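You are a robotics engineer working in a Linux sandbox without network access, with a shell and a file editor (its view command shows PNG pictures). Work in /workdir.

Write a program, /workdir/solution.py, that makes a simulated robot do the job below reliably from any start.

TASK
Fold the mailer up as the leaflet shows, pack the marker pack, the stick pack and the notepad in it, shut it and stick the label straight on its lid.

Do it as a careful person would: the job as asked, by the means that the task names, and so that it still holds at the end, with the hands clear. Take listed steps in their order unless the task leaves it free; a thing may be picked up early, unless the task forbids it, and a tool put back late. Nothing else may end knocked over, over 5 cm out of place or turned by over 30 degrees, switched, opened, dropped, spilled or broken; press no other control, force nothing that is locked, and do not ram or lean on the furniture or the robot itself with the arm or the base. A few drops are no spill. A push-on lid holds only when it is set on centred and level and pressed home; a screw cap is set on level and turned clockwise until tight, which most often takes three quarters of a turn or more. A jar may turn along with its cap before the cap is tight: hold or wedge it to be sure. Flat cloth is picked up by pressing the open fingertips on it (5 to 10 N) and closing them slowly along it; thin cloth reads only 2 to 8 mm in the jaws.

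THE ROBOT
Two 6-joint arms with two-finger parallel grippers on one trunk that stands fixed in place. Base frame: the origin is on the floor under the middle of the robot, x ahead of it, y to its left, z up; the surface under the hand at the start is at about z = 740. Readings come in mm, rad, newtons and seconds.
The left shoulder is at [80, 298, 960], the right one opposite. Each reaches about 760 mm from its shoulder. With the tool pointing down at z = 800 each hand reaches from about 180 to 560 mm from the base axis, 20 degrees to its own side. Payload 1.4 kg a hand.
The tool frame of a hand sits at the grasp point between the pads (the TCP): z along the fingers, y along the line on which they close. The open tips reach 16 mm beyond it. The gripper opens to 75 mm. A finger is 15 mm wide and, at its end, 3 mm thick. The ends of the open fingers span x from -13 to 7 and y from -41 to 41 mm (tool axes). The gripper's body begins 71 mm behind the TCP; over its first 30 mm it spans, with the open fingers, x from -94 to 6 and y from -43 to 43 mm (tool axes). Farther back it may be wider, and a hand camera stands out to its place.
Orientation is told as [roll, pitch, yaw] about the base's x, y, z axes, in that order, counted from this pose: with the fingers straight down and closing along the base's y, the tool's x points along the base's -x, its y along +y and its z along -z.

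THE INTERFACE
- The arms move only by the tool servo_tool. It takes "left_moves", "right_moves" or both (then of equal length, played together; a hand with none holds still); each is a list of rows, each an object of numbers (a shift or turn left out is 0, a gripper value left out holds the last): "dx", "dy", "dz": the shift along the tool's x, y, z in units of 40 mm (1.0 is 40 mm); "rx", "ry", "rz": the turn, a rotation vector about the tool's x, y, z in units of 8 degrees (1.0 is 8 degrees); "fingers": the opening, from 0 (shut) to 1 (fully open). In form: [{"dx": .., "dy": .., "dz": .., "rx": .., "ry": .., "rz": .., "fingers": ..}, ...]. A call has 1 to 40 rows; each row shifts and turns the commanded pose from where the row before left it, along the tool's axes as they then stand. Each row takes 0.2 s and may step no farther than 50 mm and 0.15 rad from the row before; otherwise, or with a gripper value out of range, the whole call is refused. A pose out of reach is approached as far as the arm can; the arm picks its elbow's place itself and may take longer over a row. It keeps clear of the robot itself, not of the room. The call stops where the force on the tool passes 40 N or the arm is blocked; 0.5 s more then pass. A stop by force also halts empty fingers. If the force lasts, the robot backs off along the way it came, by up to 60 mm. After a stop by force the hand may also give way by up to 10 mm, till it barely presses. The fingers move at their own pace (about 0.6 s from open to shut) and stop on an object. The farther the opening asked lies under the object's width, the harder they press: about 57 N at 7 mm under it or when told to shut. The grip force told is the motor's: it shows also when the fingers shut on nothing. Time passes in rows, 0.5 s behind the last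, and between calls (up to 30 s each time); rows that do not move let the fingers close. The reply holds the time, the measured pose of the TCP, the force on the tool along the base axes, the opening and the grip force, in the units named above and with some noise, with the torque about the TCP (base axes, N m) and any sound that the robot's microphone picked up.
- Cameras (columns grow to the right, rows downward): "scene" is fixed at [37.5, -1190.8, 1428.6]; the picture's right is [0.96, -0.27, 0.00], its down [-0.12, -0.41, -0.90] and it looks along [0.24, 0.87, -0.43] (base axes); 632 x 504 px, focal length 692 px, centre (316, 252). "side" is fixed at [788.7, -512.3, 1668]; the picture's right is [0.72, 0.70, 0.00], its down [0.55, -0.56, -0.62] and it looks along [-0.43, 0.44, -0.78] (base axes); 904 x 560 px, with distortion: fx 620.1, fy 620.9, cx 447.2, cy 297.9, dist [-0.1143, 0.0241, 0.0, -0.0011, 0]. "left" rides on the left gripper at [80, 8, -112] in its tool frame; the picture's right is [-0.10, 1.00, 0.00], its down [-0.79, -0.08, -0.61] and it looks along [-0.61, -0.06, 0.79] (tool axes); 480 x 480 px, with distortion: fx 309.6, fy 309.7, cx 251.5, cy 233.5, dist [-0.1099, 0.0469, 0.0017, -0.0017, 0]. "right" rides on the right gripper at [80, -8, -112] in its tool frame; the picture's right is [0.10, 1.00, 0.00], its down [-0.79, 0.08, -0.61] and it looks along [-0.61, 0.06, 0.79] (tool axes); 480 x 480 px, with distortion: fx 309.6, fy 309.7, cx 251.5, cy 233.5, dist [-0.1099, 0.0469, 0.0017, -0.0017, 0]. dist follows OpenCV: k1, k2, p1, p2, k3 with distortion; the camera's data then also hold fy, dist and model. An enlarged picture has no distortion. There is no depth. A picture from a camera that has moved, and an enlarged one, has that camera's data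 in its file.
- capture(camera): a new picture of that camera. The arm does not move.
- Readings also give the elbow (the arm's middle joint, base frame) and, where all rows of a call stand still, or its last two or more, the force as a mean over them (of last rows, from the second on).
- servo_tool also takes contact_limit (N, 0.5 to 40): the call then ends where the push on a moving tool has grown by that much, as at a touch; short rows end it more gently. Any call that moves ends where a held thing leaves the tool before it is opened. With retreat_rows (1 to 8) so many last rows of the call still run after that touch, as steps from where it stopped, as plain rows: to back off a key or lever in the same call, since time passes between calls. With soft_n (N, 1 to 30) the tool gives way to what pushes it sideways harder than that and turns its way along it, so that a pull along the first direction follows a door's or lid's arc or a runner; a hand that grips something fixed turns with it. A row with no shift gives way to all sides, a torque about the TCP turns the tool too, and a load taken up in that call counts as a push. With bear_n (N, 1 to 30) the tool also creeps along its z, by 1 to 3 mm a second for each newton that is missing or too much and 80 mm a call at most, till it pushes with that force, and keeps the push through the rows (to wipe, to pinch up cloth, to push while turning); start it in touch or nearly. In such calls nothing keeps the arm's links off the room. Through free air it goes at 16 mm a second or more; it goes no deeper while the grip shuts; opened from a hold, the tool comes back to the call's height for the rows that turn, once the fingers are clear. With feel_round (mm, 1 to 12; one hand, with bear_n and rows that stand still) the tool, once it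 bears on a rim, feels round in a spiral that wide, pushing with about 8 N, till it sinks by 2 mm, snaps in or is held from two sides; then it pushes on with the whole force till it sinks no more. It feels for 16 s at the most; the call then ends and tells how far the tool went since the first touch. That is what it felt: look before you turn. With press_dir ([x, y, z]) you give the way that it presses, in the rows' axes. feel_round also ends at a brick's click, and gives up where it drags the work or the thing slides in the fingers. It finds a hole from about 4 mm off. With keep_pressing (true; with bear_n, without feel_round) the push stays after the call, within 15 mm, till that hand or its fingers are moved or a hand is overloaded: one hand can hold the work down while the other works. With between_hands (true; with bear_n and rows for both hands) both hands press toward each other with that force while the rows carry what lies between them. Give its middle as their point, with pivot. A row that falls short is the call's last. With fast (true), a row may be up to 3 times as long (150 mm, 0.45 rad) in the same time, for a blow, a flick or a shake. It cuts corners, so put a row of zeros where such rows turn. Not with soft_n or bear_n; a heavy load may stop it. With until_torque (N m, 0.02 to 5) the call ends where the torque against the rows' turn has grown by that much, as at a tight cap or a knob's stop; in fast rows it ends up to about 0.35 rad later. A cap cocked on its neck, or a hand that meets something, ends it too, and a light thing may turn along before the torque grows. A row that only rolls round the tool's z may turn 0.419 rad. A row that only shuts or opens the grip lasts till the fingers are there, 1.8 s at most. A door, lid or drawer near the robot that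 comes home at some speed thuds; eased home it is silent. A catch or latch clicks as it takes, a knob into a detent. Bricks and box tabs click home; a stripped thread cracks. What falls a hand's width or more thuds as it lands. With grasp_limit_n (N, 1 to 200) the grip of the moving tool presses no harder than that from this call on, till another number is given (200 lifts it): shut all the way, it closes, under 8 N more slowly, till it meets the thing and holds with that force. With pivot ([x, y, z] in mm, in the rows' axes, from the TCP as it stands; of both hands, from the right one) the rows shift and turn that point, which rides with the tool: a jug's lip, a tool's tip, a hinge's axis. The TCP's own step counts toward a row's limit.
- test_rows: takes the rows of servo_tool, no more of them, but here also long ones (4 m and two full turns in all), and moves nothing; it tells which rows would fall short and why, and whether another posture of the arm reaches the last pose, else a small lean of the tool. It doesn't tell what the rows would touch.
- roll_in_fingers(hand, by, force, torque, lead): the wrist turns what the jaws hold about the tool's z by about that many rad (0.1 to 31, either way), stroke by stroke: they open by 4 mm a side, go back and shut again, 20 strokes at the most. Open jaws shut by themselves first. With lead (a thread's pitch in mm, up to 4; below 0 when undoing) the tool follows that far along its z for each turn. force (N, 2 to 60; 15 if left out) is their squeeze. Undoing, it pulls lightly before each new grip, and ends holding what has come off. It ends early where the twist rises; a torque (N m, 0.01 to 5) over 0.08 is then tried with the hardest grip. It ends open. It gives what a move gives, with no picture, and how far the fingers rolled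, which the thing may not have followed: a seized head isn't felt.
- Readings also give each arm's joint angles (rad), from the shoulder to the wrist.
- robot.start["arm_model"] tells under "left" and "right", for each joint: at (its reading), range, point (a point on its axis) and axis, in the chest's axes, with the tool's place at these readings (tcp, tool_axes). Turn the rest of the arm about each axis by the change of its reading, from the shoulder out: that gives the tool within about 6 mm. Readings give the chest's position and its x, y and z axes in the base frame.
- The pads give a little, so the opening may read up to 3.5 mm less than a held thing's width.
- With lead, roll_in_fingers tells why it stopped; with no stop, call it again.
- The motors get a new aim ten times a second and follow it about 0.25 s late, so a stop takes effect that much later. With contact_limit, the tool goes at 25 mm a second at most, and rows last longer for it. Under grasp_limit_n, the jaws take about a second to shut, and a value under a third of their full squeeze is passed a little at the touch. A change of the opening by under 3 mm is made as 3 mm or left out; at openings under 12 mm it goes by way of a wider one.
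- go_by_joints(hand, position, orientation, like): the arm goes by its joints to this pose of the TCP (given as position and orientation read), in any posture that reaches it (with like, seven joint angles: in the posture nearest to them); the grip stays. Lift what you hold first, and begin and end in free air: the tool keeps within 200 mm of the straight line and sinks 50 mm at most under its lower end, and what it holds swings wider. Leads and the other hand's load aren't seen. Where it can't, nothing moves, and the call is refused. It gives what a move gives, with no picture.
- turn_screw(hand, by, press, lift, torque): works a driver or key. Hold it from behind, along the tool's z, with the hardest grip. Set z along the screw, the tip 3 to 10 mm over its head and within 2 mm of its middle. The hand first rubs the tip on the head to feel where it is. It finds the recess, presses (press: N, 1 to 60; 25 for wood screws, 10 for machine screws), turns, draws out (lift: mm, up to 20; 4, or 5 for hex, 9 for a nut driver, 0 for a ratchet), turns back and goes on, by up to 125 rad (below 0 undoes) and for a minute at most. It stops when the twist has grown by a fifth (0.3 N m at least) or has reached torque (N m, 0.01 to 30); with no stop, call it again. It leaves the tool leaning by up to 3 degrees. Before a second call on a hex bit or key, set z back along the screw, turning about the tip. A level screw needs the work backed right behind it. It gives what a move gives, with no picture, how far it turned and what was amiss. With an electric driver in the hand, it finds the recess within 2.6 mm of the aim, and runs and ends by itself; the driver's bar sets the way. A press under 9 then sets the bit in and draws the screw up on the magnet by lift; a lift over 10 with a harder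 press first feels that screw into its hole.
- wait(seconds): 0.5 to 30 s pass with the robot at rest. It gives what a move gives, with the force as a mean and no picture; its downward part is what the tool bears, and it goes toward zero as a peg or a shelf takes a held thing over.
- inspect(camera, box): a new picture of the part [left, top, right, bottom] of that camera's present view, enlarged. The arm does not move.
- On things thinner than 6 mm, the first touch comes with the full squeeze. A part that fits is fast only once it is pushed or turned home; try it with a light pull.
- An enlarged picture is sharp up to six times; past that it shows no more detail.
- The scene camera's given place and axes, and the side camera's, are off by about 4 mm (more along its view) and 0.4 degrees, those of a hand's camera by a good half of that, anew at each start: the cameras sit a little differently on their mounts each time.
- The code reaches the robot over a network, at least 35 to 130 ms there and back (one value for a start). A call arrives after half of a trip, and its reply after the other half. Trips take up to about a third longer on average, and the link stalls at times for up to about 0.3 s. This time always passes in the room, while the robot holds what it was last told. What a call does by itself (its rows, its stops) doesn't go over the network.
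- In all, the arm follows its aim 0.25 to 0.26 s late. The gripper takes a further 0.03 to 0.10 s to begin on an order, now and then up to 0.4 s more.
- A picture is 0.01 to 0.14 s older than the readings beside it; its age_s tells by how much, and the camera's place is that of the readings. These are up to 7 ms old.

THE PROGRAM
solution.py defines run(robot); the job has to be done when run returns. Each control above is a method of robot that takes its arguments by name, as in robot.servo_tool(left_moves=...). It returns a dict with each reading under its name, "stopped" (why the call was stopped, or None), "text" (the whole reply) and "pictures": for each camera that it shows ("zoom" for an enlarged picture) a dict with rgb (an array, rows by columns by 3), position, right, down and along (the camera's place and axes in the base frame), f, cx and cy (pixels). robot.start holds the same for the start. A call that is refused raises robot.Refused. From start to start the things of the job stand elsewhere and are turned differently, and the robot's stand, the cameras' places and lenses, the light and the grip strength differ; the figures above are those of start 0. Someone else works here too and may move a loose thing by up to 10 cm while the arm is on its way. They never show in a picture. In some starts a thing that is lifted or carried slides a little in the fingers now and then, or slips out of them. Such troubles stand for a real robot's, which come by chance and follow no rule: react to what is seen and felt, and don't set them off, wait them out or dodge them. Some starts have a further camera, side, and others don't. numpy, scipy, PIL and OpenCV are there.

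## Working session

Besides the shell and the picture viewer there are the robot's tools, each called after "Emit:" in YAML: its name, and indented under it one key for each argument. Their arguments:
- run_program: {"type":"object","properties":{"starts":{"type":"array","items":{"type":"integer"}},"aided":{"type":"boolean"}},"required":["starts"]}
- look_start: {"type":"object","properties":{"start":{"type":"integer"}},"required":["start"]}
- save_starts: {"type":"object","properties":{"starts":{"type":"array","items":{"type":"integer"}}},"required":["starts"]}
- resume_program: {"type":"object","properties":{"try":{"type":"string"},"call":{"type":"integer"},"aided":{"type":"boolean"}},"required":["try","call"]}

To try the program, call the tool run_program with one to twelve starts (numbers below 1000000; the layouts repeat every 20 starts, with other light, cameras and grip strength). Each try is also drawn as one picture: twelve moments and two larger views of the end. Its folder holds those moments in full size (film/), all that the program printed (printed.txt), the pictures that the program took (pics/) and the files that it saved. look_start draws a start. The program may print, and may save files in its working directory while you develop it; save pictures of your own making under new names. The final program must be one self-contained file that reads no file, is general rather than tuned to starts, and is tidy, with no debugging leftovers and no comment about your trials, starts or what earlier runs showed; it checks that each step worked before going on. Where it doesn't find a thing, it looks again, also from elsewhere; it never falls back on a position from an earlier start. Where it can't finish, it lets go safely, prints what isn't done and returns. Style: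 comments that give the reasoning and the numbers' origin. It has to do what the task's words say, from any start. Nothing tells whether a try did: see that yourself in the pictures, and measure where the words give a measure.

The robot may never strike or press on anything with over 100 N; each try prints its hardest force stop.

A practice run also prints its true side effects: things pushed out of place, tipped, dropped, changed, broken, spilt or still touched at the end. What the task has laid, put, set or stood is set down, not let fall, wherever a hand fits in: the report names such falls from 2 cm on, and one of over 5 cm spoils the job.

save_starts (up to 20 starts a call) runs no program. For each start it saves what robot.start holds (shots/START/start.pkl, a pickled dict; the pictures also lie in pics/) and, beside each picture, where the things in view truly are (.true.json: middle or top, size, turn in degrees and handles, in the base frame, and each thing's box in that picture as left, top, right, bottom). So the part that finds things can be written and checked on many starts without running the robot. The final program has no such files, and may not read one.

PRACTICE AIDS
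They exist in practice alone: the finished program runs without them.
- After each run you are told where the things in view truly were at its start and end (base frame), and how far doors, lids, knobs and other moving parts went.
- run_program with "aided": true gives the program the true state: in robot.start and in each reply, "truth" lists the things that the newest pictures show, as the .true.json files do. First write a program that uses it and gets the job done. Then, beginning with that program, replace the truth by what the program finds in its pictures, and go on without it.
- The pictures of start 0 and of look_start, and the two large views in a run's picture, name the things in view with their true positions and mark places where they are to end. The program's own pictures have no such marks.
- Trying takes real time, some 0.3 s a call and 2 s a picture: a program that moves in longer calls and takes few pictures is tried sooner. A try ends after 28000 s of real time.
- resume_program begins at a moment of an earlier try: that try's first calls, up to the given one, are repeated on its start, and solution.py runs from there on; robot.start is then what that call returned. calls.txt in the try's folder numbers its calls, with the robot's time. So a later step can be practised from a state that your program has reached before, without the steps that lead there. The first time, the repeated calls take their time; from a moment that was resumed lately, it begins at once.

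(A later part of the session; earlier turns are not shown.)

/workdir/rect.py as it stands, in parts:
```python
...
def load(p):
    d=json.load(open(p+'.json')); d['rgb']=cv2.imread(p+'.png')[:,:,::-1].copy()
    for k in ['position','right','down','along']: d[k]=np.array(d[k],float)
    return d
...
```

```bash
cd /workdir && cat src/d_find.py
```

```text
# ------------------------------------------------------------ finding things

# How far things may be off. Joints, foot and cameras are as the robot's description gives them and
# as pictures of the blank bear out; PLAY is what changes from one posture to the next.
ARM_SPREAD = np.r_[np.radians([0.5, 0.7, 0.5, 3, 2, 2.5]), 2.5, 2.5, 2, np.radians([0.6, 0.5, 0.4])]
PLAY = np.radians([0.12, 0.12, 0.1, 0.25, 0.25, 0.25])
HAND_CAMERA_SPREAD = np.r_[2, 2, 2.5, np.radians([0.15, 0.15, 0.15])]
FIXED_CAMERA_SPREAD = np.r_[3, 3, 5, np.radians([0.3, 0.3, 0.3])]
FIXED_PLAY = FIXED_CAMERA_SPREAD / 6
SURE = 0.62     # a right fit meets 3/4 of the mailer's outline and more, a wrong one less than half

TABLE_COLOUR = vec(0.76, 1, 0.8)        # red, green and blue of the table's top without a colour cast
# Length, width and height of the things, which are the same wherever they lie.
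PACKS = {'marker pack': (140, 40, 20), 'stick pack': (90, 42, 21), 'notepad': (76, 50, 18)}
LABEL, FEEDER = (60, 85, 0), (120, 118, 75)
FEEDER_BEHIND = 40.5        # the feeder's middle from the label's, along the label's y


def evidence(views, kind, points):
    """The mean vote of the views that show each of these points."""
    votes = np.array([view.votes(kind, points) for view in views])
    return votes.sum(0) / np.maximum(abs(votes).sum(0), 1)


def snug(thing, kind, views, **steps):
    """Moves a thing, at first by these steps, till it covers the most of its colour in the views. The top
    of a block counts twice, as its sides lie in shade."""
    steps = steps or dict(x=6, y=6, yaw=4)
    moved = lambda change: thing.moved(dict(zip(steps, change)))

    def worth(change):
        hulls = moved(change).hulls()
        parts = [hulls, [hulls[0][1::2]]] if isinstance(thing, Block) else [hulls]
        return sum(view.overlap(kind, part) for part in parts for view in views)

    return moved(climb(worth, np.zeros(len(steps)), list(steps.values()), 4))


def find_block(views, kind, size, lift=0.0, within=True):
    """The block of this size and colour on the map, or None."""
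    scores = ndimage.grey_closing(evidence(views, kind, MAP + (lift + size[2] / 2) * Z), 4)     # over print and stripes
    agreement, cell, yaw = search(np.where(within, scores, np.minimum(scores, 0)), CELL, [Block(0, 0, 0, size).outline],
                                  22, range(0, 180, 6))
    return snug(Block(*MAP[cell][:2], yaw, size, lift), kind, views) if agreement > 0.45 else None


def stamp(outlines, yaw, cell, half):
    """Convex outlines, turned and filled on a square grid that has its middle at their origin."""
    image = np.zeros((2 * half + 1, 2 * half + 1), np.uint8)
    for outline in outlines:
        corners = np.array(outline) @ turn(Z, yaw)[:2, :2].T / cell + half
        cv2.fillConvexPoly(image, np.int32(16 * corners[:, ::-1]), 1, shift=4)
    return image


def search(scores, cell, outlines, ring, yaws):
    """Where and how turned a shape best covers the high scores, with low ones in a ring around it:
    (agreement from -1 to 1, cell, yaw)."""
    half, best = int((np.linalg.norm(np.vstack(outlines), axis=1).max() + ring) / cell) + 1, (-np.inf,)
    for yaw in yaws:
        inside = stamp(outlines, yaw, cell, half)
        around = (ndimage.distance_transform_edt(1 - inside) * cell <= ring) & (inside == 0)
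        pattern = np.float32(inside / inside.sum() - around / around.sum()) / 2
        agreement = cv2.filter2D(scores, -1, pattern, borderType=cv2.BORDER_CONSTANT)
        if agreement.max() > best[0]:
            best = agreement.max(), np.unravel_index(agreement.argmax(), scores.shape), yaw
    return best


def find_in_tray(box, view, name, lift):
    """The pack that lies in the tray with its foot at this height, or None. The card tints the light in
    there, so a pack is told by how much bluer it is than the card: the black one by 0.1, the others by 0.24."""
    size, cell = PACKS[name], 2.5
    along, across = np.arange(-95, 96, cell), np.arange(-62, 63, cell)
    grid = np.stack(np.meshgrid(along, across, lift + size[2], indexing='ij'), -1)[:, :, 0]
    (red, green, blue, light), free = view.colours(box.at(0, 0) + grid @ box.axes.T)
    blue = (blue - green) / (red + green + blue + 30)
    blue -= np.percentile(blue, 25)
    pack = {'marker pack': blue > 0.05, 'stick pack': blue > 0.16,
            'notepad': (blue > 0.16) & (light > 0.75) & (red > 1.5 * green)}[name]
    scores = ndimage.grey_closing(free * (np.float32(2) * pack - 1), 6)
    agreement, at, yaw = search(scores, cell, [Block(0, 0, 0, size).outline], 12, range(-90, 90, 5))
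    return Block(*box.at(*grid[at])[:2], box.yaw + yaw, size, lift) if agreement > 0.35 else None


def cover(box, views):
    """The area in square mm on which the mailer agrees with the views, less that on which it doesn't."""
    hulls, middle = box.hulls(), box.at(0, 0)
    return sum(view.overlap('card', hulls) * (2 * np.linalg.norm(middle - view.pose()[0]) / view.lens[0]) ** 2
               for view in views)


def scan(box, name, views, edges):
    """Tries one crease at all angles; one that carries other panels stops at square. A strip of 6 mm that is
    covered counts as much as an edge that is met, and edges are met by chance half of the time. What was
    expected decides a tie."""
    carries = any(parent == name for parent, *_ in PANELS.values())
    angles = np.arange(-35, 92 if carries else 140, 5 if not edges else 1 if carries else 2.5)
    boxes = [box.but({name: angle}) for angle in angles]
    worth = np.array([cover(own, views) / 6 for own in boxes]) - abs(angles - box.folds[name]) / 3
    for i in np.flatnonzero(edges & (worth > worth.max() - 200)):
        solid = Solid(boxes[i])
        worth[i] += 5 * sum(((abs(view.match(solid, 2, True)[3]) < 2) - 0.6).sum() for view in views)
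    return boxes[worth.argmax()]


def locate(boxes, loose, views):
    """The mailer as the views show it, from the best of these guesses: first by the area that it covers,
    then by its edges. Gives it with the share of its outline that the views bear out."""
    def slid(box):
        moved = lambda change: box.moved(dict(zip(POSE, change)))
        return moved(climb(lambda change: cover(moved(change), views), np.zeros(3), (8, 8, 3), 1))

    def scanned(box):
        box = slid(box)
        for name in wide:
            box = scan(box, name, views, False)
        return slid(box)

    def fitted(box, reaches, inner):
        spreads = dict(x=10, y=10, yaw=4) | {name: 1.5 for name, angle in box.folds.items() if angle % 90}
        spreads |= dict.fromkeys(loose, 1.5 if inner else 10)
        plays = [(view.play, PLAY if view.camera.arm else FIXED_PLAY) for view in views]
        return fit(box, spreads, views, plays, reaches, inner)

    wide = [name for name in loose if not name.startswith('top')]       # the top strip is too narrow to scan
    for view in views:
        view.play[:] = 0
    box = max(map(scanned, boxes), key=lambda box: cover(box, views) + 600 * (box.folds == boxes[0].folds))
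    box = fitted(box, (12, 8, 5, 4), False)
    for name in wide:
        box = scan(box, name, views, True)
    box = fitted(box, (3, 3, 3), True)
    hits = np.concatenate([abs(view.match(Solid(box), 3)[3]) < 2 for view in views])
    return box, hits.sum() / (len(hits) + 10)


def guesses(box, views):
    """The best few of many places within 130 mm of a mailer's last one."""
    moves = itertools.product(range(-120, 121, 40), range(-120, 121, 40), range(-60, 61, 15))
    return sorted((box.moved(dict(zip(POSE, move))) for move in moves), key=lambda own: -cover(own, views))[:4]


class Eyes:
    def __init__(self, rig, room):
        self.rig, self.room = rig, room
        self.cameras = {name: Camera(picture, rig.arms.get(name))
                        for name, picture in rig.robot.start['pictures'].items()}
        self.fixed = []         # the fixed cameras that could be calibrated

    def view(self, name, picture, q=None):
        """Of its own arm a hand's camera shows only the jaws."""
        spheres = [placed(gripper_spheres(round(arm.gap)), *arm.true.pose(q)) if side == name
                   else arm.true.spheres(arm.q, arm.gap, arm.load) for side, arm in self.rig.arms.items()]
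        return View(self.cameras[name], picture, q, np.vstack(spheres))

    def take(self, name, target=None, radius=0):
        """A new picture; that of a fixed camera is enlarged to show so many mm around a target."""
        camera, robot = self.cameras[name], self.rig.robot
        if camera.arm:
            picture = robot.capture(camera=name)['pictures'][name]
            position, axes = camera_pose(picture)
            rot = axes @ camera.seat[1].T
            return self.view(name, picture,
                             camera.arm.chain.solve(position - rot @ camera.seat[0], rot, camera.arm.q)[0])
        if target is not None:
            size = vec(*camera.first['rgb'].shape[1::-1])
            half = radius * camera.first['f'] / np.linalg.norm(target - camera.seat[0]) * size / size[0]
            middle = self.view(name, camera.first).project(target)
            box = np.r_[np.maximum(middle - half, 0), np.minimum(middle + half, size)].astype(int)
            if (box[2:] - box[:2]).min() > 40:
                return self.view(name, robot.inspect(camera=name, box=box.tolist())['pictures']['zoom'])
        return self.view(name, robot.capture(camera=name)['pictures'][name])

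    def take_from(self, side, aim):
        self.room.travel(side, aim.but(gap=self.rig.arms[side].aim.gap), margin=25)
        self.rig.wait(1)        # an arm still moves when its call returns, and a picture is older than its readings
        return self.take(side)

    def aloft(self, side, x, y, heading, slope):
        """The aim from which a hand sees a place on its side of the table from as far as it can."""
        sign = 1 if side == 'left' else -1
        aims = [[view_aim(vec(x, sign * y, TABLE), sign * heading, slope - flatter, distance)]
                for flatter in (0, 6, 12) for distance in range(540, 280, -20)]
        return self.room.best(side, aims, [self.room.box], enough=25, touching=0)[0][0]

    def find_blank(self):
        """Looks over the table with all cameras, in the middle and then farther to the sides."""
        views = []
        for y, heading in ((60, -25), (330, 0)):
            for side in OTHER:
                self.room.travel(side, self.aloft(side, 430, y, heading, 52))
            views += [self.take(name) for name in self.cameras]
            agreement, cell, yaw = search(evidence(views, 'card', MAP), CELL, BLANK, 40, range(0, 360, 4))
            if agreement > 0.5:
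                return Mailer(*MAP[cell][:2], wrap(yaw))
        raise Unfinished('the mailer is not in sight')

    def lock(self, view, reaches):
        """Moves a view onto the blank's outline and tells if that worked. From low down, much of the
        outline is the card's dark cut edge, so half of it has to do."""
        box, camera = self.room.box, view.camera
        view.play[:] = 0
        fit(box, {}, [view], [(view.play, 10 * PLAY) if camera.arm else (camera.error, 3 * FIXED_CAMERA_SPREAD)],
            reaches)
        hits = abs(view.match(Solid(box), 4)[3]) < 2
        return hits.sum() > max(60, 0.5 * len(hits))

    def calibration_aims(self, side, count):
        """Aims that show most of the blank, in postures that lie far apart."""
        arm, box, chance, found = self.rig.arms[side], self.room.box, np.random.default_rng(0), []
        outline = np.array([box.at(*corner) for corner in np.vstack(BLANK)])
        for _ in range(500):
            aim = view_aim(box.at(*chance.uniform((-80, 0), (80, 130))),
                           *chance.uniform((-130, 35, 290, -35), (130, 88, 430, 35)))
            if len(found) < 60 and aim.at[0] < 480 and self.room.clearance(side, [aim], [box], touching=0) > 50:
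                q = arm.joints_for(aim)[0]
                view = self.view(side, self.cameras[side].first, q)
                if view.free(view.project(outline[None])).mean() > 0.6:
                    found.append((q, aim))
        chosen = found[:1]
        while len(chosen) < min(count, len(found)):
            chosen.append(max(found, key=lambda own: min(np.linalg.norm(own[0] - q) for q, _ in chosen)))
        return [aim for _, aim in sorted(chosen, key=lambda own: own[0][5])]

    def calibrate(self):
        """The flat blank is a known shape on a known plane: pictures of it from many postures tell
        how far the arms and the cameras are off. Tells whether the pictures agree."""
        room, views = self.room, []
        for side in OTHER:
            room.travel(side, room.park(side))
        views += [self.take(name, room.box.at(0, 80), 380) for name in self.cameras if name not in OTHER]
        for side in OTHER:
            views += [self.take_from(side, aim) for aim in self.calibration_aims(side, 11)]
            room.travel(side, room.park(side))
        return self.adjust(views)

    def balance(self, views):
        """Takes each camera's colour cast from the table around the blank."""
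        for camera in self.cameras.values():
            samples = [np.zeros((4, 0))]
            for view in views:
                if view.camera is camera:
                    rgb, free = view.colours(MAP[60:140:2, 60:260:2])
                    samples.append(rgb[:, free & looks_like('table', rgb)])
                    del view.layers
            red, green, blue, _ = np.hstack(samples)
            if len(red) > 200:
                camera.gains *= TABLE_COLOUR / np.median([red / green, green / green, blue / green], axis=1)

    def adjust(self, views):
        arms, room = self.rig.arms.values(), self.room
        self.balance(views)
        hulls = room.box.hulls()
        for arm in arms:        # most of an arm's error lies in its wrist
            def overlap(offsets):
                arm.error[3:6] = offsets
                return sum(view.overlap('card', hulls) for view in views if view.camera.arm is arm)
            arm.error[3:6] = climb(overlap, arm.error[3:6].copy(), np.radians([4, 4, 4]), 2)
        for reaches in ((30, 20, 12, 12, 8, 5, 4), (12, 8, 5, 4)):
            locked = [view for view in views if self.lock(view, reaches)]
            moving = [view for view in locked if view.camera.arm]
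            errors = [(arm.error, ARM_SPREAD) for arm in arms] + [(view.play, PLAY) for view in moving]
            errors += [(own.error, HAND_CAMERA_SPREAD if own.arm else FIXED_CAMERA_SPREAD)
                       for own in self.cameras.values()]
            room.box = fit(room.box, dict(x=30, y=30, yaw=5), locked, errors, (12, 8, 5, 3, 3))
            for arm in arms:
                arm.correct()
        self.fixed = [name for name, own in self.cameras.items()
                      for view in locked if view.camera is own and not own.arm]
        return len(moving) > 0.7 * len(views) and np.mean([(view.play / PLAY) ** 2 for view in moving]) < 2

    def raster(self, swing=0):
        """Steep views of the whole table: at a slant its top and the packs' turn white with glare."""
        views = []
        for side in OTHER:
            for x, y, heading, slope in ((320, 500, 25, 66), (560, 520, 15, 54), (560, 260, 0, 56), (320, 240, -10, 68),
                                         (600, 40, -25, 50)):
                views.append(self.take_from(side, self.aloft(side, x, y, heading + swing, slope)))
            self.room.travel(side, self.room.park(side))
        return views

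    def find_label(self, views, within=True):
        """The label and, on the side where the picture is dark, the feeder that it juts out from."""
        label = find_block(views, 'label', LABEL, FEEDER[2], within)
        if label:
            ways = [label, label.moved({'yaw': 180})]
            feeders = [Block(*own.at(0, FEEDER_BEHIND)[:2], own.yaw, FEEDER) for own in ways]
            best = np.argmax([sum(view.overlap('feeder', feeder.hulls()) for view in views) for feeder in feeders])
            self.label = ways[best]
            self.room.things['feeder'] = Block(*self.label.at(0, 28.5)[:2], self.label.yaw, (120, 142, 77))
        return label

    def map_table(self, views):
        """The table's near edge shows as a row of the map in which, in one view or another, no cell
        is green. Clutter is whatever no view shows as table and is too big to be a line or a stain."""
        room = self.room
        votes = np.array([np.maximum(view.votes('table', MAP), view.votes('card', MAP)) for view in views])
        for thing in room.things.values():
            votes[:, thing.flat_gap(MAP) < thing.size[2] + 8] = 0
        per_row = lambda cells: cells[:, abs(MAP[0, :, 1]) < 450].sum(1)
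        bare = per_row(votes.min(0) < 0) / np.maximum(per_row(evidence(views, 'card', MAP) < 0), 1)
        beyond = [x for x, share in zip(MAP[:, 0, 0], bare) if share > 0.7 and x < room.box.x]
        room.edge = max(beyond, default=150) + CELL
        clutter = (votes.max(0) < 1) & (votes.min(0) < 0) & (MAP[..., 0] > room.edge + 100)
        room.clutter = CELL * ndimage.distance_transform_edt(~ndimage.binary_opening(clutter, np.ones((8, 8))))
        green = (votes.max(0) > 0) | np.any([thing.flat_gap(MAP) < 30 for thing in room.things.values()], 0)
        green = ndimage.binary_closing(green, np.ones((5, 5))) & (MAP[..., 0] > room.edge)
        room.green = CELL * ndimage.distance_transform_edt(green)

    def on_table(self):
        return (MAP[..., 0] > self.room.edge) & (self.room.things['feeder'].flat_gap(MAP) > 5)

    def survey(self):
        room = self.room
        for _ in range(3):
            room.box = self.find_blank()
            if self.calibrate():
                break
        else:
            raise Unfinished('the pictures of the blank do not agree')
        views = []
        for _ in range(2):
            views += self.raster(40 * bool(views))
            if self.find_label(views):
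                self.map_table(views)
                room.things |= {name: found for name, size in PACKS.items()
                                if (found := find_block(views, name, size, within=self.on_table()))}
                if len(room.things) > len(PACKS):
                    return self.map_table(views)
        raise Unfinished('not in sight: ' + ', '.join(name for name in ('feeder', *PACKS) if name not in room.things))

    def find_pack(self, name, side, from_here=False):
        found = self.seek_pack(name, side, from_here)
        if not found:
            raise Unfinished(f'the {name} is out of sight')
        return found

    def seek_pack(self, name, side, from_here=False):
        """Looks on the table for a pack: from where the hand is, then from above its last place, then everywhere."""
        room, sign = self.room, 1 if side == 'left' else -1
        thing, tray = room.things[name], Block(room.box.x, room.box.y, room.box.yaw, (207, 129, 66))
        # The dark feeder, and the white leaflet beyond the table's green, would pass for the marker pack.
        green = (room.green > 0) & (room.things['feeder'].flat_gap(MAP) > 40)
        table = green & (tray.flat_gap(MAP) > (5 if min(room.tabs.values()) else -1))

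        def here():
            self.rig.wait(1)
            return [self.take(side)]

        def above():
            slope = np.interp(thing.x, (400, 700), (72, 52))
            return [self.take_from(side, self.aloft(side, thing.x, sign * thing.y, 0, slope))]

        for look, far in [(here, 120)] * from_here + [(above, 220), (self.raster, 2000)]:
            views = [view.confine(green) for view in look()]
            found = find_block(views, name, PACKS[name],
                               within=table & (np.linalg.norm(MAP - thing.at(0, 0), axis=-1) < far))
            if found:
                room.things[name] = found
                return found
        return None

    def off_centre(self, side, name, corners, along):
        """How far a pack in the jaws lies along its length from where it is thought to be. Its corners
        and that direction are given in the tool's frame."""
        view = self.take(side)
        tcp, rot = self.rig.arms[side].true.pose(view.q)
        return max(range(-70, 71, 5), key=lambda shift: view.overlap(name, [tcp + (corners + shift * along) @ rot.T]))

    def in_tray(self, name, lift):
        """The pack as it lies in the tray at this height, or None."""
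        box = self.room.box
        aims = [[view_aim(box.at(0, 0, 20), box.yaw + 90, slope, far)] for slope in (74, 68, 65, 62, 56, 50)
                for far in (330, 300)]
        self.room.travel('right', self.room.park('right'))
        view = self.take_from('left', self.room.best('left', aims, [box], enough=15, touching=0)[0][0])
        return find_in_tray(box, view, name, lift)

    def telling_aim(self, side, box, loose, known):
        """The aim from which a hand's camera adds the most to what is known of the loose values (a
        normal matrix), and what will then be known."""
        arm, hulls, sign = self.rig.arms[side], dict(zip(PANELS, box.hulls())), 1 if side == 'left' else -1
        target = np.vstack([hulls[name] for name in ['base', *loose] if name in hulls]).mean(0)
        solid, nudged = Solid(box), [Solid(box.moved({name: 0.01 * spread})) for name, spread in loose.items()]
        other, best = self.rig.arms[OTHER[side]].sweep(), (np.inf, None, known)
        for heading, slope in itertools.product((-95, -60, -25, 15), (30, 48, 70)):
            aim = view_aim(target, sign * heading, slope, 350)
            if self.room.clearance(side, [aim], [box], other, 0) > 20:
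                view = self.view(side, self.cameras[side].first, arm.joints_for(aim)[0])
                index, local, way, clear = solid.edges(view.pose()[0])
                points = solid.place(index, local)
                rates = np.array([((own.place(index, local) - points) * way).sum(1) / 0.01 for own in nudged])
                weights = view.free(view.project(points[None]))[0] * np.where(clear, 0.05, 0.015)
                normal = known + rates * weights @ rates.T
                best = min(best, (np.trace(np.linalg.inv(normal)), aim, normal), key=lambda own: own[0])
        return best[1:]

    def views_of_box(self, loose):
        box, views = self.room.box, []
        spreads = dict(x=15, y=15, yaw=6) | dict.fromkeys(loose, 20)
        known = np.eye(len(spreads))
        for side in OTHER:
            if side not in self.room.holding:
                aim, known = self.telling_aim(side, box, spreads, known)
                if aim:
                    views.append(self.take_from(side, aim))
        return views + [self.take(name, box.at(0, 60, 30), 330) for name in self.fixed]

    def track(self, expected):
        """Measures the mailer's place and these folds. Where the pictures do not bear that out, all is
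        in doubt: someone may have moved it, or a fold may have sprung. Where more pictures give
        no better fit, the light is to blame, and less will do."""
        room, loose = self.room, list(expected)
        boxes = [room.box.but(expected)] + [room.box] * (len(loose) > 1)
        for enough in np.linspace(SURE, 0.5, 4):
            room.box = boxes[0]
            views = self.views_of_box(loose)
            box, share = locate(boxes, loose, views)
            if share < SURE:
                box, share = max((box, share), locate(guesses(box, views), loose, views), key=lambda own: own[1])
            moved, room.box = np.hypot(box.x - room.box.x, box.y - room.box.y), box
            if share >= enough and moved < 60:
                return
            boxes = [box]
            if share < SURE:
                loose = [name for name, angle in box.folds.items() if angle % 90 or name in loose]
        raise Unfinished('the mailer is not where or how it should be')
```

```bash
cd /workdir && python3 - <<'EOF'
import glob,json,re,cv2,numpy as np
d='runs/126_start203'
t={int(l.split()[0]):float(l.split()[1]) for l in open(d+'/calls.txt') if l[0].isdigit()}
fs=sorted(glob.glob(d+'/pics/*_left.png'),key=lambda f:int(f.split('/')[-1].split('_')[0]))
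for f in fs:
    n=int(f.split('/')[-1].split('_')[0]); j=json.load(open(f[:-4]+'.json'))
    if 130<n<220 or 640<n<1010: print(n,t.get(n),np.round(j.get('position')),np.round(j.get('along'),2))
print(len(t),max(t))
EOF
ls runs/126_start203/pics | grep true | head -3
```

```text
140 233.5 [384. 273. 937.] [ 0.31 -0.63 -0.71]
153 247.2 [385. 271. 864.] [ 0.29 -0.63 -0.72]
162 254.3 [ 248.  404. 1131.] [ 0.66 -0.04 -0.75]
165 261.6 [462. 276. 940.] [ 0.68  0.12 -0.72]
179 283.5 [445. 259. 841.] [ 0.87  0.24 -0.44]
197 312.2 [ 314.  364. 1131.] [ 0.75 -0.06 -0.66]
200 315.4 [ 242.    2. 1003.] [ 0.78 -0.47 -0.41]
219 351.3 [ 184.  108. 1003.] [ 0.78 -0.46 -0.43]
656 1246.6 [ 362.  348. 1137.] [ 0.86 -0.06 -0.51]
676 1272.6 [ 382.  352. 1138.] [ 0.9  -0.06 -0.44]
695 1305.5 [ 365.  346. 1135.] [ 0.86 -0.06 -0.51]
713 1338.9 [ 360.  348. 1138.] [ 0.86 -0.06 -0.51]
734 1375.0 [ 379.  351. 1139.] [ 0.9  -0.06 -0.44]
752 1407.9 [ 363.  344. 1138.] [ 0.86 -0.07 -0.5 ]
756 1421.8 [ 219.  -52. 1072.] [ 0.87  0.12 -0.48]
778 1456.3 [ 359.  342. 1138.] [ 0.86 -0.06 -0.51]
794 1484.2 [ 362.  343. 1139.] [ 0.86 -0.06 -0.5 ]
812 1529.8 [ 358.  344. 1139.] [ 0.86 -0.06 -0.51]
815 1532.2 [584. 209. 881.] [ 0.55  0.8  -0.24]
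821 1538.0 [ 361.  319. 1148.] [ 0.9  -0.07 -0.44]
842 1578.5 [ 383.  344. 1137.] [ 0.9  -0.06 -0.44]
861 1606.2 [ 361.  344. 1137.] [ 0.86 -0.06 -0.51]
865 1619.8 [ 218.  -52. 1072.] [ 0.87  0.12 -0.48]
886 1657.3 [ 357.  344. 1140.] [ 0.86 -0.06 -0.51]
889 1660.2 [582. 204. 882.] [ 0.5   0.83 -0.24]
908 1686.7 [ 360.  328. 1138.] [ 0.86 -0.07 -0.51]
911 1689.0 [566. 206. 885.] [ 0.53  0.81 -0.24]
924 1705.2 [572. 201. 821.] [ 0.53  0.81 -0.24]
928 1714.8 [437. 144. 918.] [ 0.06 -0.97 -0.22]
937 1730.3 [ 368.  107. 1058.] [ 0.36 -0.64 -0.68]
948 1749.7 [ 294.   12. 1062.] [ 0.69 -0.13 -0.71]
951 1752.0 [406. 368. 939.] [ 0.69 -0.09 -0.72]
964 1767.9 [410. 356. 868.] [ 0.69 -0.07 -0.72]
968 1777.6 [393.  86. 969.] [ 0.05 -0.68 -0.73]
983 1802.8 [ 371.  105. 1053.] [ 0.36 -0.65 -0.67]
993 1827.6 [ 292.   14. 1060.] [ 0.7  -0.13 -0.7 ]
996 1827.9 [406. 324. 952.] [-0.16  0.59 -0.79]
1009 1861.7 [407. 321. 882.] [-0.16  0.58 -0.8 ]
1271 1271
```

```bash
cd /workdir && python3 - <<'EOF'
import glob,json,re,cv2,numpy as np
d='runs/126_start203/pics/'
ims=[]
for n in (656,676,695,713,734,752,778,794,812,815,821,842,861,886,889,908,911,924):
    im=cv2.imread(d+f'{n}_left.png'); im=cv2.resize(im[60:400,70:410],(260,260)); cv2.putText(im,str(n),(3,14),0,.5,(0,255,255),1); ims.append(im)
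cv2.imwrite('v/a.png',np.vstack([np.hstack(ims[i:i+6]) for i in range(0,18,6)]))
EOF
grep -n "def fingertip" -A32 src/f_work.py; grep -n "def touch" -A32 src/b_motion.py; grep -n "def go" -A60 src/b_motion.py
```

```text
52:    def fingertip(self, side, tracks, work=(), push=-20 * Z, leans=(20, 38), later=()):
53-        """Aims for the shut fingers along one of these lists of points, the earlier the better, leaning
54-        away from the aims `work` of the other hand and from the mailer as it will be `later`; and their room."""
55-        other = self.rig.arms[OTHER[side]].sweep(work)
56-
57-        def aims(index, lean, way, camera):
58-            return [Aim(point, turn(vec(sin(way), -cos(way), 0), lean) @ turn(Z, camera) @ DOWN)
59-                    for point in tracks[index]]
60-
61-        @functools.cache
62-        def room(choice):
63-            return self.room.clearance(side, [aim.but(push=push) for aim in aims(*choice)], [self.box, *later], other)
64-
65-        def worth(choice):      # 25 mm are room enough; an upright hand presses more steadily
66-            return min(room(choice), 25) - abs(choice[1]) / 10 - 6 * choice[0]
67-
68-        ways = [(0, 0), *itertools.product(leans, range(0, 360, 45))]
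69-        choice = max(((index, *way, camera) for index in range(len(tracks)) for way in ways
70-                      for camera in range(-90, 91, 45)), key=worth)
71-        for _ in range(2):
72-            index, lean, way, camera = choice
73-            choice = max(((index, lean + a, way + b, camera + c) for a in (0, -6, 6) for b in (0, -16, 16)
74-                          for c in (0, -16, 16)), key=worth)
75-        return aims(*choice), room(choice)
76-
77-    def hold(self, side, spots, work, force=24, brace=0 * Z):
78-        """Presses the mailer on the table, where the hand has room to push sideways by `brace` too."""
79-        (aim,), _ = self.fingertip(side, [[self.box.at(*spot, CARD)] for spot in spots], work, brace - force * Z)
80-        self.reach(side, aim.but(25 * Z))
81-        self.press({side: aim}, force)
82-
83-    def let_go(self, *sides):
84-        aims = {side: self.holding.pop(side).but(push=0 * Z) for side in sides}
232:    def touch(self, side, aim, depth=14, force=6):
233-        """Lowers the fingers in 2 mm steps from the aim till they bear on something. Returns the
234-        aim at that height, or None. The force reading holds up to 5 N of joint friction."""
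235-        arm = self.arms[side]
236-        for down in range(0, depth + 1, 2):
237-            self.go(side, aim.but(-down * Z), step=15)
238-            if arm.force[2] > force:
239-                return aim.but(at=vec(*aim.at[:2], arm.here(aim.finger).at[2] + 0.08 * arm.force[2]))
240-        return None
225:    def go(self, side, *aims, **options):
226-        return self.move({side: aims}, **options)
227-
228-    def wait(self, seconds):
229-        if self.take(self.robot.wait(seconds=seconds))['stopped']:
230-            self.after_stop(())
231-
232-    def touch(self, side, aim, depth=14, force=6):
233-        """Lowers the fingers in 2 mm steps from the aim till they bear on something. Returns the
234-        aim at that height, or None. The force reading holds up to 5 N of joint friction."""
235-        arm = self.arms[side]
236-        for down in range(0, depth + 1, 2):
237-            self.go(side, aim.but(-down * Z), step=15)
238-            if arm.force[2] > force:
239-                return aim.but(at=vec(*aim.at[:2], arm.here(aim.finger).at[2] + 0.08 * arm.force[2]))
240-        return None
```

View /workdir/v/a.png

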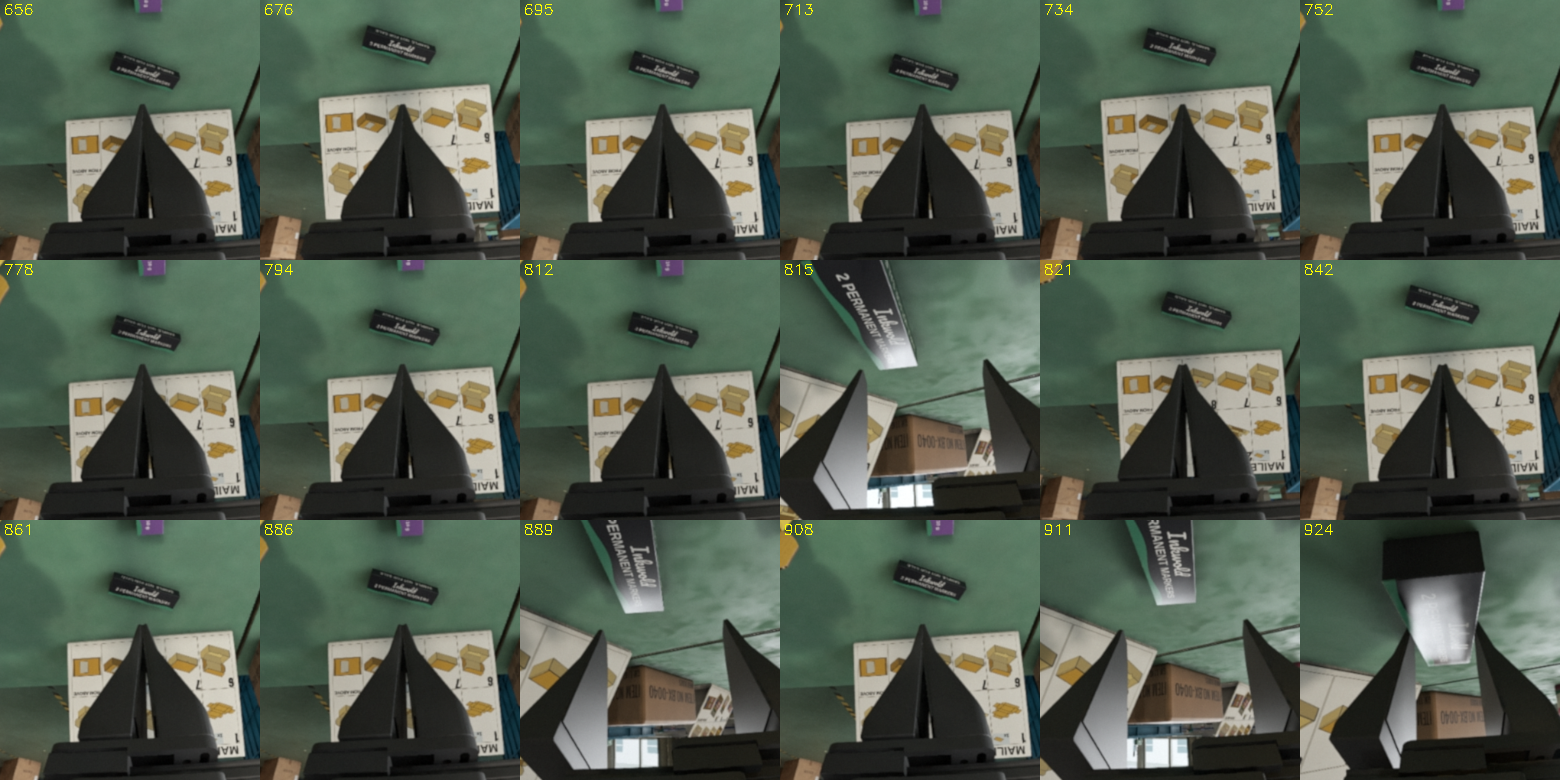

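```bash
cd /workdir && ls -d runs/1[12]?_start{3,23,103,123,143,163,183} 2>/dev/null; cat exp.py; sed -n 1,135p src/dev.py
```

```text
runs/116_start143
runs/122_start163
runs/124_start183
SKEW = 0.5
def run(robot): drive(robot, STEPS)
import pickle, os, sys, time, io, traceback
np.set_printoptions(precision=1, suppress=True, linewidth=200)
LOG = open('log.txt', 'w') if not globals().get('OFFLINE') else sys.stdout
def log(*a): print(*a, file=LOG); LOG.flush()
def I(v): return '(' + ','.join(str(int(round(x))) for x in v) + ')'
TRUE = {'front wall': 'front', 'back wall': 'back', 'lid': 'lid', 'tuck flap': 'flap'}
for w, m in (('left', '-'), ('right', '+')):
    TRUE.update({f'{w} front ear': 'front ear' + m, f'{w} back ear': 'back ear' + m, f'{w} outer wall': 'outer' + m,
                 f'{w} wall top': 'top' + m, f'{w} inner wall': 'inner' + m, f'{w} lid wing': 'wing' + m})
class Spy:
    """wraps the robot: counts calls, follows the truth"""
    def __init__(s, robot):
        s.robot = robot; s.n = 0; s.start = robot.start; s.box = Mailer(0, 0, 0); s.Refused = robot.Refused; s.tilt = 0; s.things = {}
        s.note(robot.start)
    def note(s, r):
        for t in r.get('truth') or []:
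            n = t['name']; s.things[n] = t
            if n == 'mailer': s.box.x, s.box.y, s.box.yaw, s.tilt = *t['centre'][:2], t['yaw'], t['tilt']
            elif 'now' in t: s.box.folds[TRUE.get(n[7:], n[7:])] = t['now']
    def state(s, b=None):
        b = b or s.box
        return f"[{b.x:.0f},{b.y:.0f},{b.yaw:.0f}{' t%d' % s.tilt if s.tilt and b is s.box else ''}] " + ' '.join(f"{k.replace(' ear', 'E')}={v:.0f}" for k, v in b.folds.items() if abs(v) > 1 and (abs(v - 90) > 4 or k in ('lid', 'flap', 'wing+', 'wing-') or b.folds['inner+'] + b.folds['inner-'] < 120))
    def __getattr__(s, name):
        if name.startswith('__'): raise AttributeError(name)
        def call(**kw):
            r = getattr(s.robot, name)(**kw); s.n += 1; s.note(r); return r
        return call
class Enough(BaseException): pass
class DevRig(Rig):
    verbose = False; prev = {}
    def changes(s):
        b = s.robot.box; now = {'at': (round(b.x), round(b.y), round(b.yaw), s.robot.tilt), **{k: round(v) for k, v in b.folds.items()}}
        t = s.robot.things.get('label')
        if t: now['L'] = I((*t['centre'], t['yaw'], t['tilt'], *t['foot_top_z']))
        out = ' '.join(f"{k.replace(' ear', 'E')}={v}".replace(', ', ',') for k, v in now.items() if s.prev.get(k, 0) != v); s.prev = now
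        return out
    def move(s, paths, *a_, **kw):
        last = {side: ([path] if isinstance(path, Aim) else path)[-1] for side, path in paths.items()}
        miss = max(s.arms[side].joints_for(a)[1] for side, a in last.items())
        ok = super().move(paths, *a_, **kw); b = s.room.box or s.robot.box; r = s.reply
        if s.verbose or not ok or miss > 1 or 'leant' in r['text']:
            g = arms_gap(*[a.sweep() for a in s.arms.values()]); here = {side: s.arms[side].here(a.finger).at for side, a in last.items()}
            txt = ' '.join(f"{side[0]}{I(b.local(here[side]))} e{I((here[side] - a.at) @ b.axes)} F{I(s.arms[side].force @ b.axes)} o{s.arms[side].gap:.0f}" for side, a in last.items())
            log(f"  {'.' if ok and miss <= 1 and 'leant' not in r['text'] and g > -8 else ''}#{s.robot.n} {sys._getframe(1).f_code.co_name if sys._getframe(1).f_code.co_name != 'go' else sys._getframe(2).f_code.co_name}", txt, f'HANDS{g:.0f}' if g < 0 else '', f'IK{miss:.0f}' if miss > 1 else '', s.words()[:90], '>', s.changes())
        return ok
    limit = 1e9
    def take(s, r):
        if s.robot.n > s.limit: raise Enough
        if r.get('stopped'): log(f'  #{s.robot.n} STOP:', str(r['stopped'])[:100])
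        for l in r['text'].split('\n'):
            if 'out of reach' in l: log(f'  #{s.robot.n} SHORT', l.replace('out of reach, approached as far as the arm can', '')[:130], '<'.join(f.name for f in traceback.extract_stack()[-7:-2][::-1] if f.name not in ('move', 'go')), {k[0]: I(np.degrees(a.chain.solve(*a.chain.pose(vec(*r[k + '_joint angles'])[MOVING]), vec(*r[k + '_joint angles'])[MOVING])[0])) for k, a in s.arms.items()})
        return super().take(r)
    def touch(s, side, aim, *a, **kw):
        v, s.verbose = s.verbose, False; out = super().touch(side, aim, *a, **kw); s.verbose = v
        log(f'  .#{s.robot.n} touch', side, None if out is None else round(out.at[2] - TABLE, 1))
        return out
    def words(s): return ' | '.join(l[:110] for l in s.reply['text'].split('\n') if not l.startswith(('left_', 'right_', 'chest', 'clock', 'left joints', 'right joints', 'stops so far', 'stopped')))
REC = []
_locate, _find_in_tray = locate, find_in_tray
class DevEyes(Eyes):
    tag = ''
    def take(s, name, *a, **k):
        v = super().take(name, *a, **k); spy = s.rig.robot
        v.name, v.tag, v.n, v.truth, v.things, v.tilt = name, s.tag, spy.n, spy.box.but({}), dict(spy.things), spy.tilt; REC.append(v)
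        return v
    def locate(s, boxes, loose, views):
        spy = s.rig.robot; t = spy.box.but({}); t0 = time.process_time()
        b, share = _locate(boxes, loose, views)
        LOOKS.append(dict(tag=s.tag, n=spy.n, box=boxes[0], boxes=boxes, expected={k: boxes[0].folds[k] for k in loose}, views=views, truth=t, tilt=spy.tilt, got=b))
        e = t.local(b.at(0, 0)); bad = [k for k in PANELS if abs(b.folds[k] - t.folds[k]) > 4 and k not in loose]
        log(f" #{spy.n} look{len(views)} [{t.x:.0f},{t.y:.0f},{t.yaw:.0f}{' t%d' % spy.tilt if spy.tilt else ''}] e{I(e[:2])}{wrap(b.yaw - t.yaw):+.1f} sh{share:.2f} " + ' '.join(f"{k.replace(' ear', 'E')}={t.folds[k]:.0f}{b.folds[k] - t.folds[k]:+.0f}" for k in [*loose, *bad]))
        return b, share
    def track(s, *a):
        try: super().track(*a)
        finally: slim()
    def see_in_tray(s, view, name, lift):
        t = s.rig.robot.things.get(name); b = s.rig.robot.box; view.tag = 'tray ' + name; view.box = s.room.box; f = _find_in_tray(s.room.box, view, name, lift)
        log(f" #{s.rig.robot.n} {name} in tray", t and f"true {I(b.local(vec(*t['centre'])))} turn {wrap(2 * (t['yaw'] - b.yaw)) / 2:.0f} tilt {t['tilt']}", 'seen', f and f"{I(s.room.box.local(f.at(0, 0))[:2])} {f.yaw - s.room.box.yaw:.0f}")
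        return f
    def seek_pack(s, name, *a, **k):
        f = super().seek_pack(name, *a, **k); t = s.rig.robot.things.get(name)
        if not f: log(f' #{s.rig.robot.n} {name} NOT FOUND')
        elif t: log(f" #{s.rig.robot.n} {name} seen {I((f.x, f.y, f.yaw))} err {I((f.x - t['centre'][0], f.y - t['centre'][1], wrap(2 * (f.yaw - t['yaw'])) / 2))} z{t['centre'][2] - 740:.0f} t{t['tilt']}")
        return f
LOOKS = []
def slim():
    for v in REC:
        if isinstance(v.rgb, np.ndarray):
            vars(v).pop('layers', None); v.maps = {}; v.rgb, v.hidden = Png(v.rgb), Png(v.hidden)
def finish(rig, room, eyes):
    Worker(rig, room, eyes).stand_clear()
    for n in eyes.fixed: eyes.take(n, room.box.at(0, 0, 60), 170)
    spy = rig.robot; t = spy.things['label']; log('LABEL', I(spy.box.local(vec(*t['centre']))), 'turn', wrap(t['yaw'] - spy.box.yaw), 'tilt', t['tilt'], t['foot_top_z'], spy.state())
STEPS = 'survey lay front fe- fe+ be- be+ sf- sf+ walls marker stick notepad w- w+ shut label smooth check end'.split()
def after(name, last=None): return STEPS[STEPS.index(name) + 1:last and STEPS.index(last) + 1]
def drive(robot, steps, source=None):
    t0 = time.time(); spy = Spy(robot)
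    if source:
        rig, room, eyes, old = fetch(source, robot); rig.robot = spy; vars(spy).update(n=old.n, box=old.box, things=old.things); spy.note(robot.start)
        if not hasattr(room, 'tabs'): room.tabs = {s: 2 * (room.box.folds[named('top', s)] > 70) for s in HAND}
    else:
        rig = DevRig(spy); room = rig.room = Room(rig); eyes = DevEyes(rig, room)
    globals().update(locate=eyes.locate, find_in_tray=lambda box, *a: eyes.see_in_tray(*a))
    rig.verbose = True; globals()['print'] = lambda *a, _p=__builtins__['print'] if isinstance(__builtins__, dict) else __builtins__.print, **k: _p(*a, **k) if k else log('!!', *a, *[traceback.format_exc()[-700:] for e in a if isinstance(e, Exception) and not isinstance(e, Unfinished)])
    fns = dict(zip(STEPS, [*job(rig, room, eyes).values(), lambda: finish(rig, room, eyes)])); worker = Worker(rig, room, eyes)
    try:
        for name in steps:
            eyes.tag = name if isinstance(name, str) else 'x'
            if not see_through(fns[name] if isinstance(name, str) else lambda: name(rig, room, eyes), worker): log('UNFINISHED', name); break
            log(f'== {eyes.tag} done, call {spy.n}, {time.time() - t0:.0f}s real, cpu {time.process_time():.0f}, clock {rig.reply["clock"]:.0f}')
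            slim(); store('cp_' + eyes.tag, (rig, room, eyes, spy), robot)
    except Enough: log('ENOUGH')
    except Exception:
        log('CRASH', traceback.format_exc()[-900:])
    finally:
        store('looks', LOOKS, robot); store('rec', [v for v in REC if v.tag != 'survey' and not any(v in l['views'] for l in LOOKS)], robot)
View.__getstate__ = lambda s: {**{k: v for k, v in vars(s).items() if k not in ('layers', 'card_map')}, 'maps': {}}
class Png:
    def __init__(s, a): s.data = cv2.imencode('.png', a)[1].tobytes()
    def __reduce__(s): return Decode, (s.data,)
class Saver(pickle.Pickler):
    def persistent_id(s, o):
        if isinstance(o, type) and globals().get(o.__name__) is o: return o.__name__
        if o is s.robot or o is getattr(s.robot, 'Refused', s): return '@robot' if o is s.robot else '@refused'
    def reducer_override(s, o):
        if isinstance(o, np.ndarray) and o.dtype == np.uint8 and o.size > 1e5: return Decode, (Png(o).data,)
        return NotImplemented
class Decode:
    def __new__(cls, data): return cv2.imdecode(np.frombuffer(data, np.uint8), -1)
class Loader(pickle.Unpickler):
    def persistent_load(s, n): return s.robot if n == '@robot' else getattr(s.robot, 'Refused', None) if n == '@refused' else globals()[n]
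def store(name, obj, robot):
    with open(name + '.pkl', 'wb') as f: p = Saver(f); p.robot = robot; p.dump(obj)
def fetch(path, robot=NotImplemented):
    u = Loader(open('/workdir/runs/' + path + '.pkl', 'rb')); u.robot = robot; return u.load()
```

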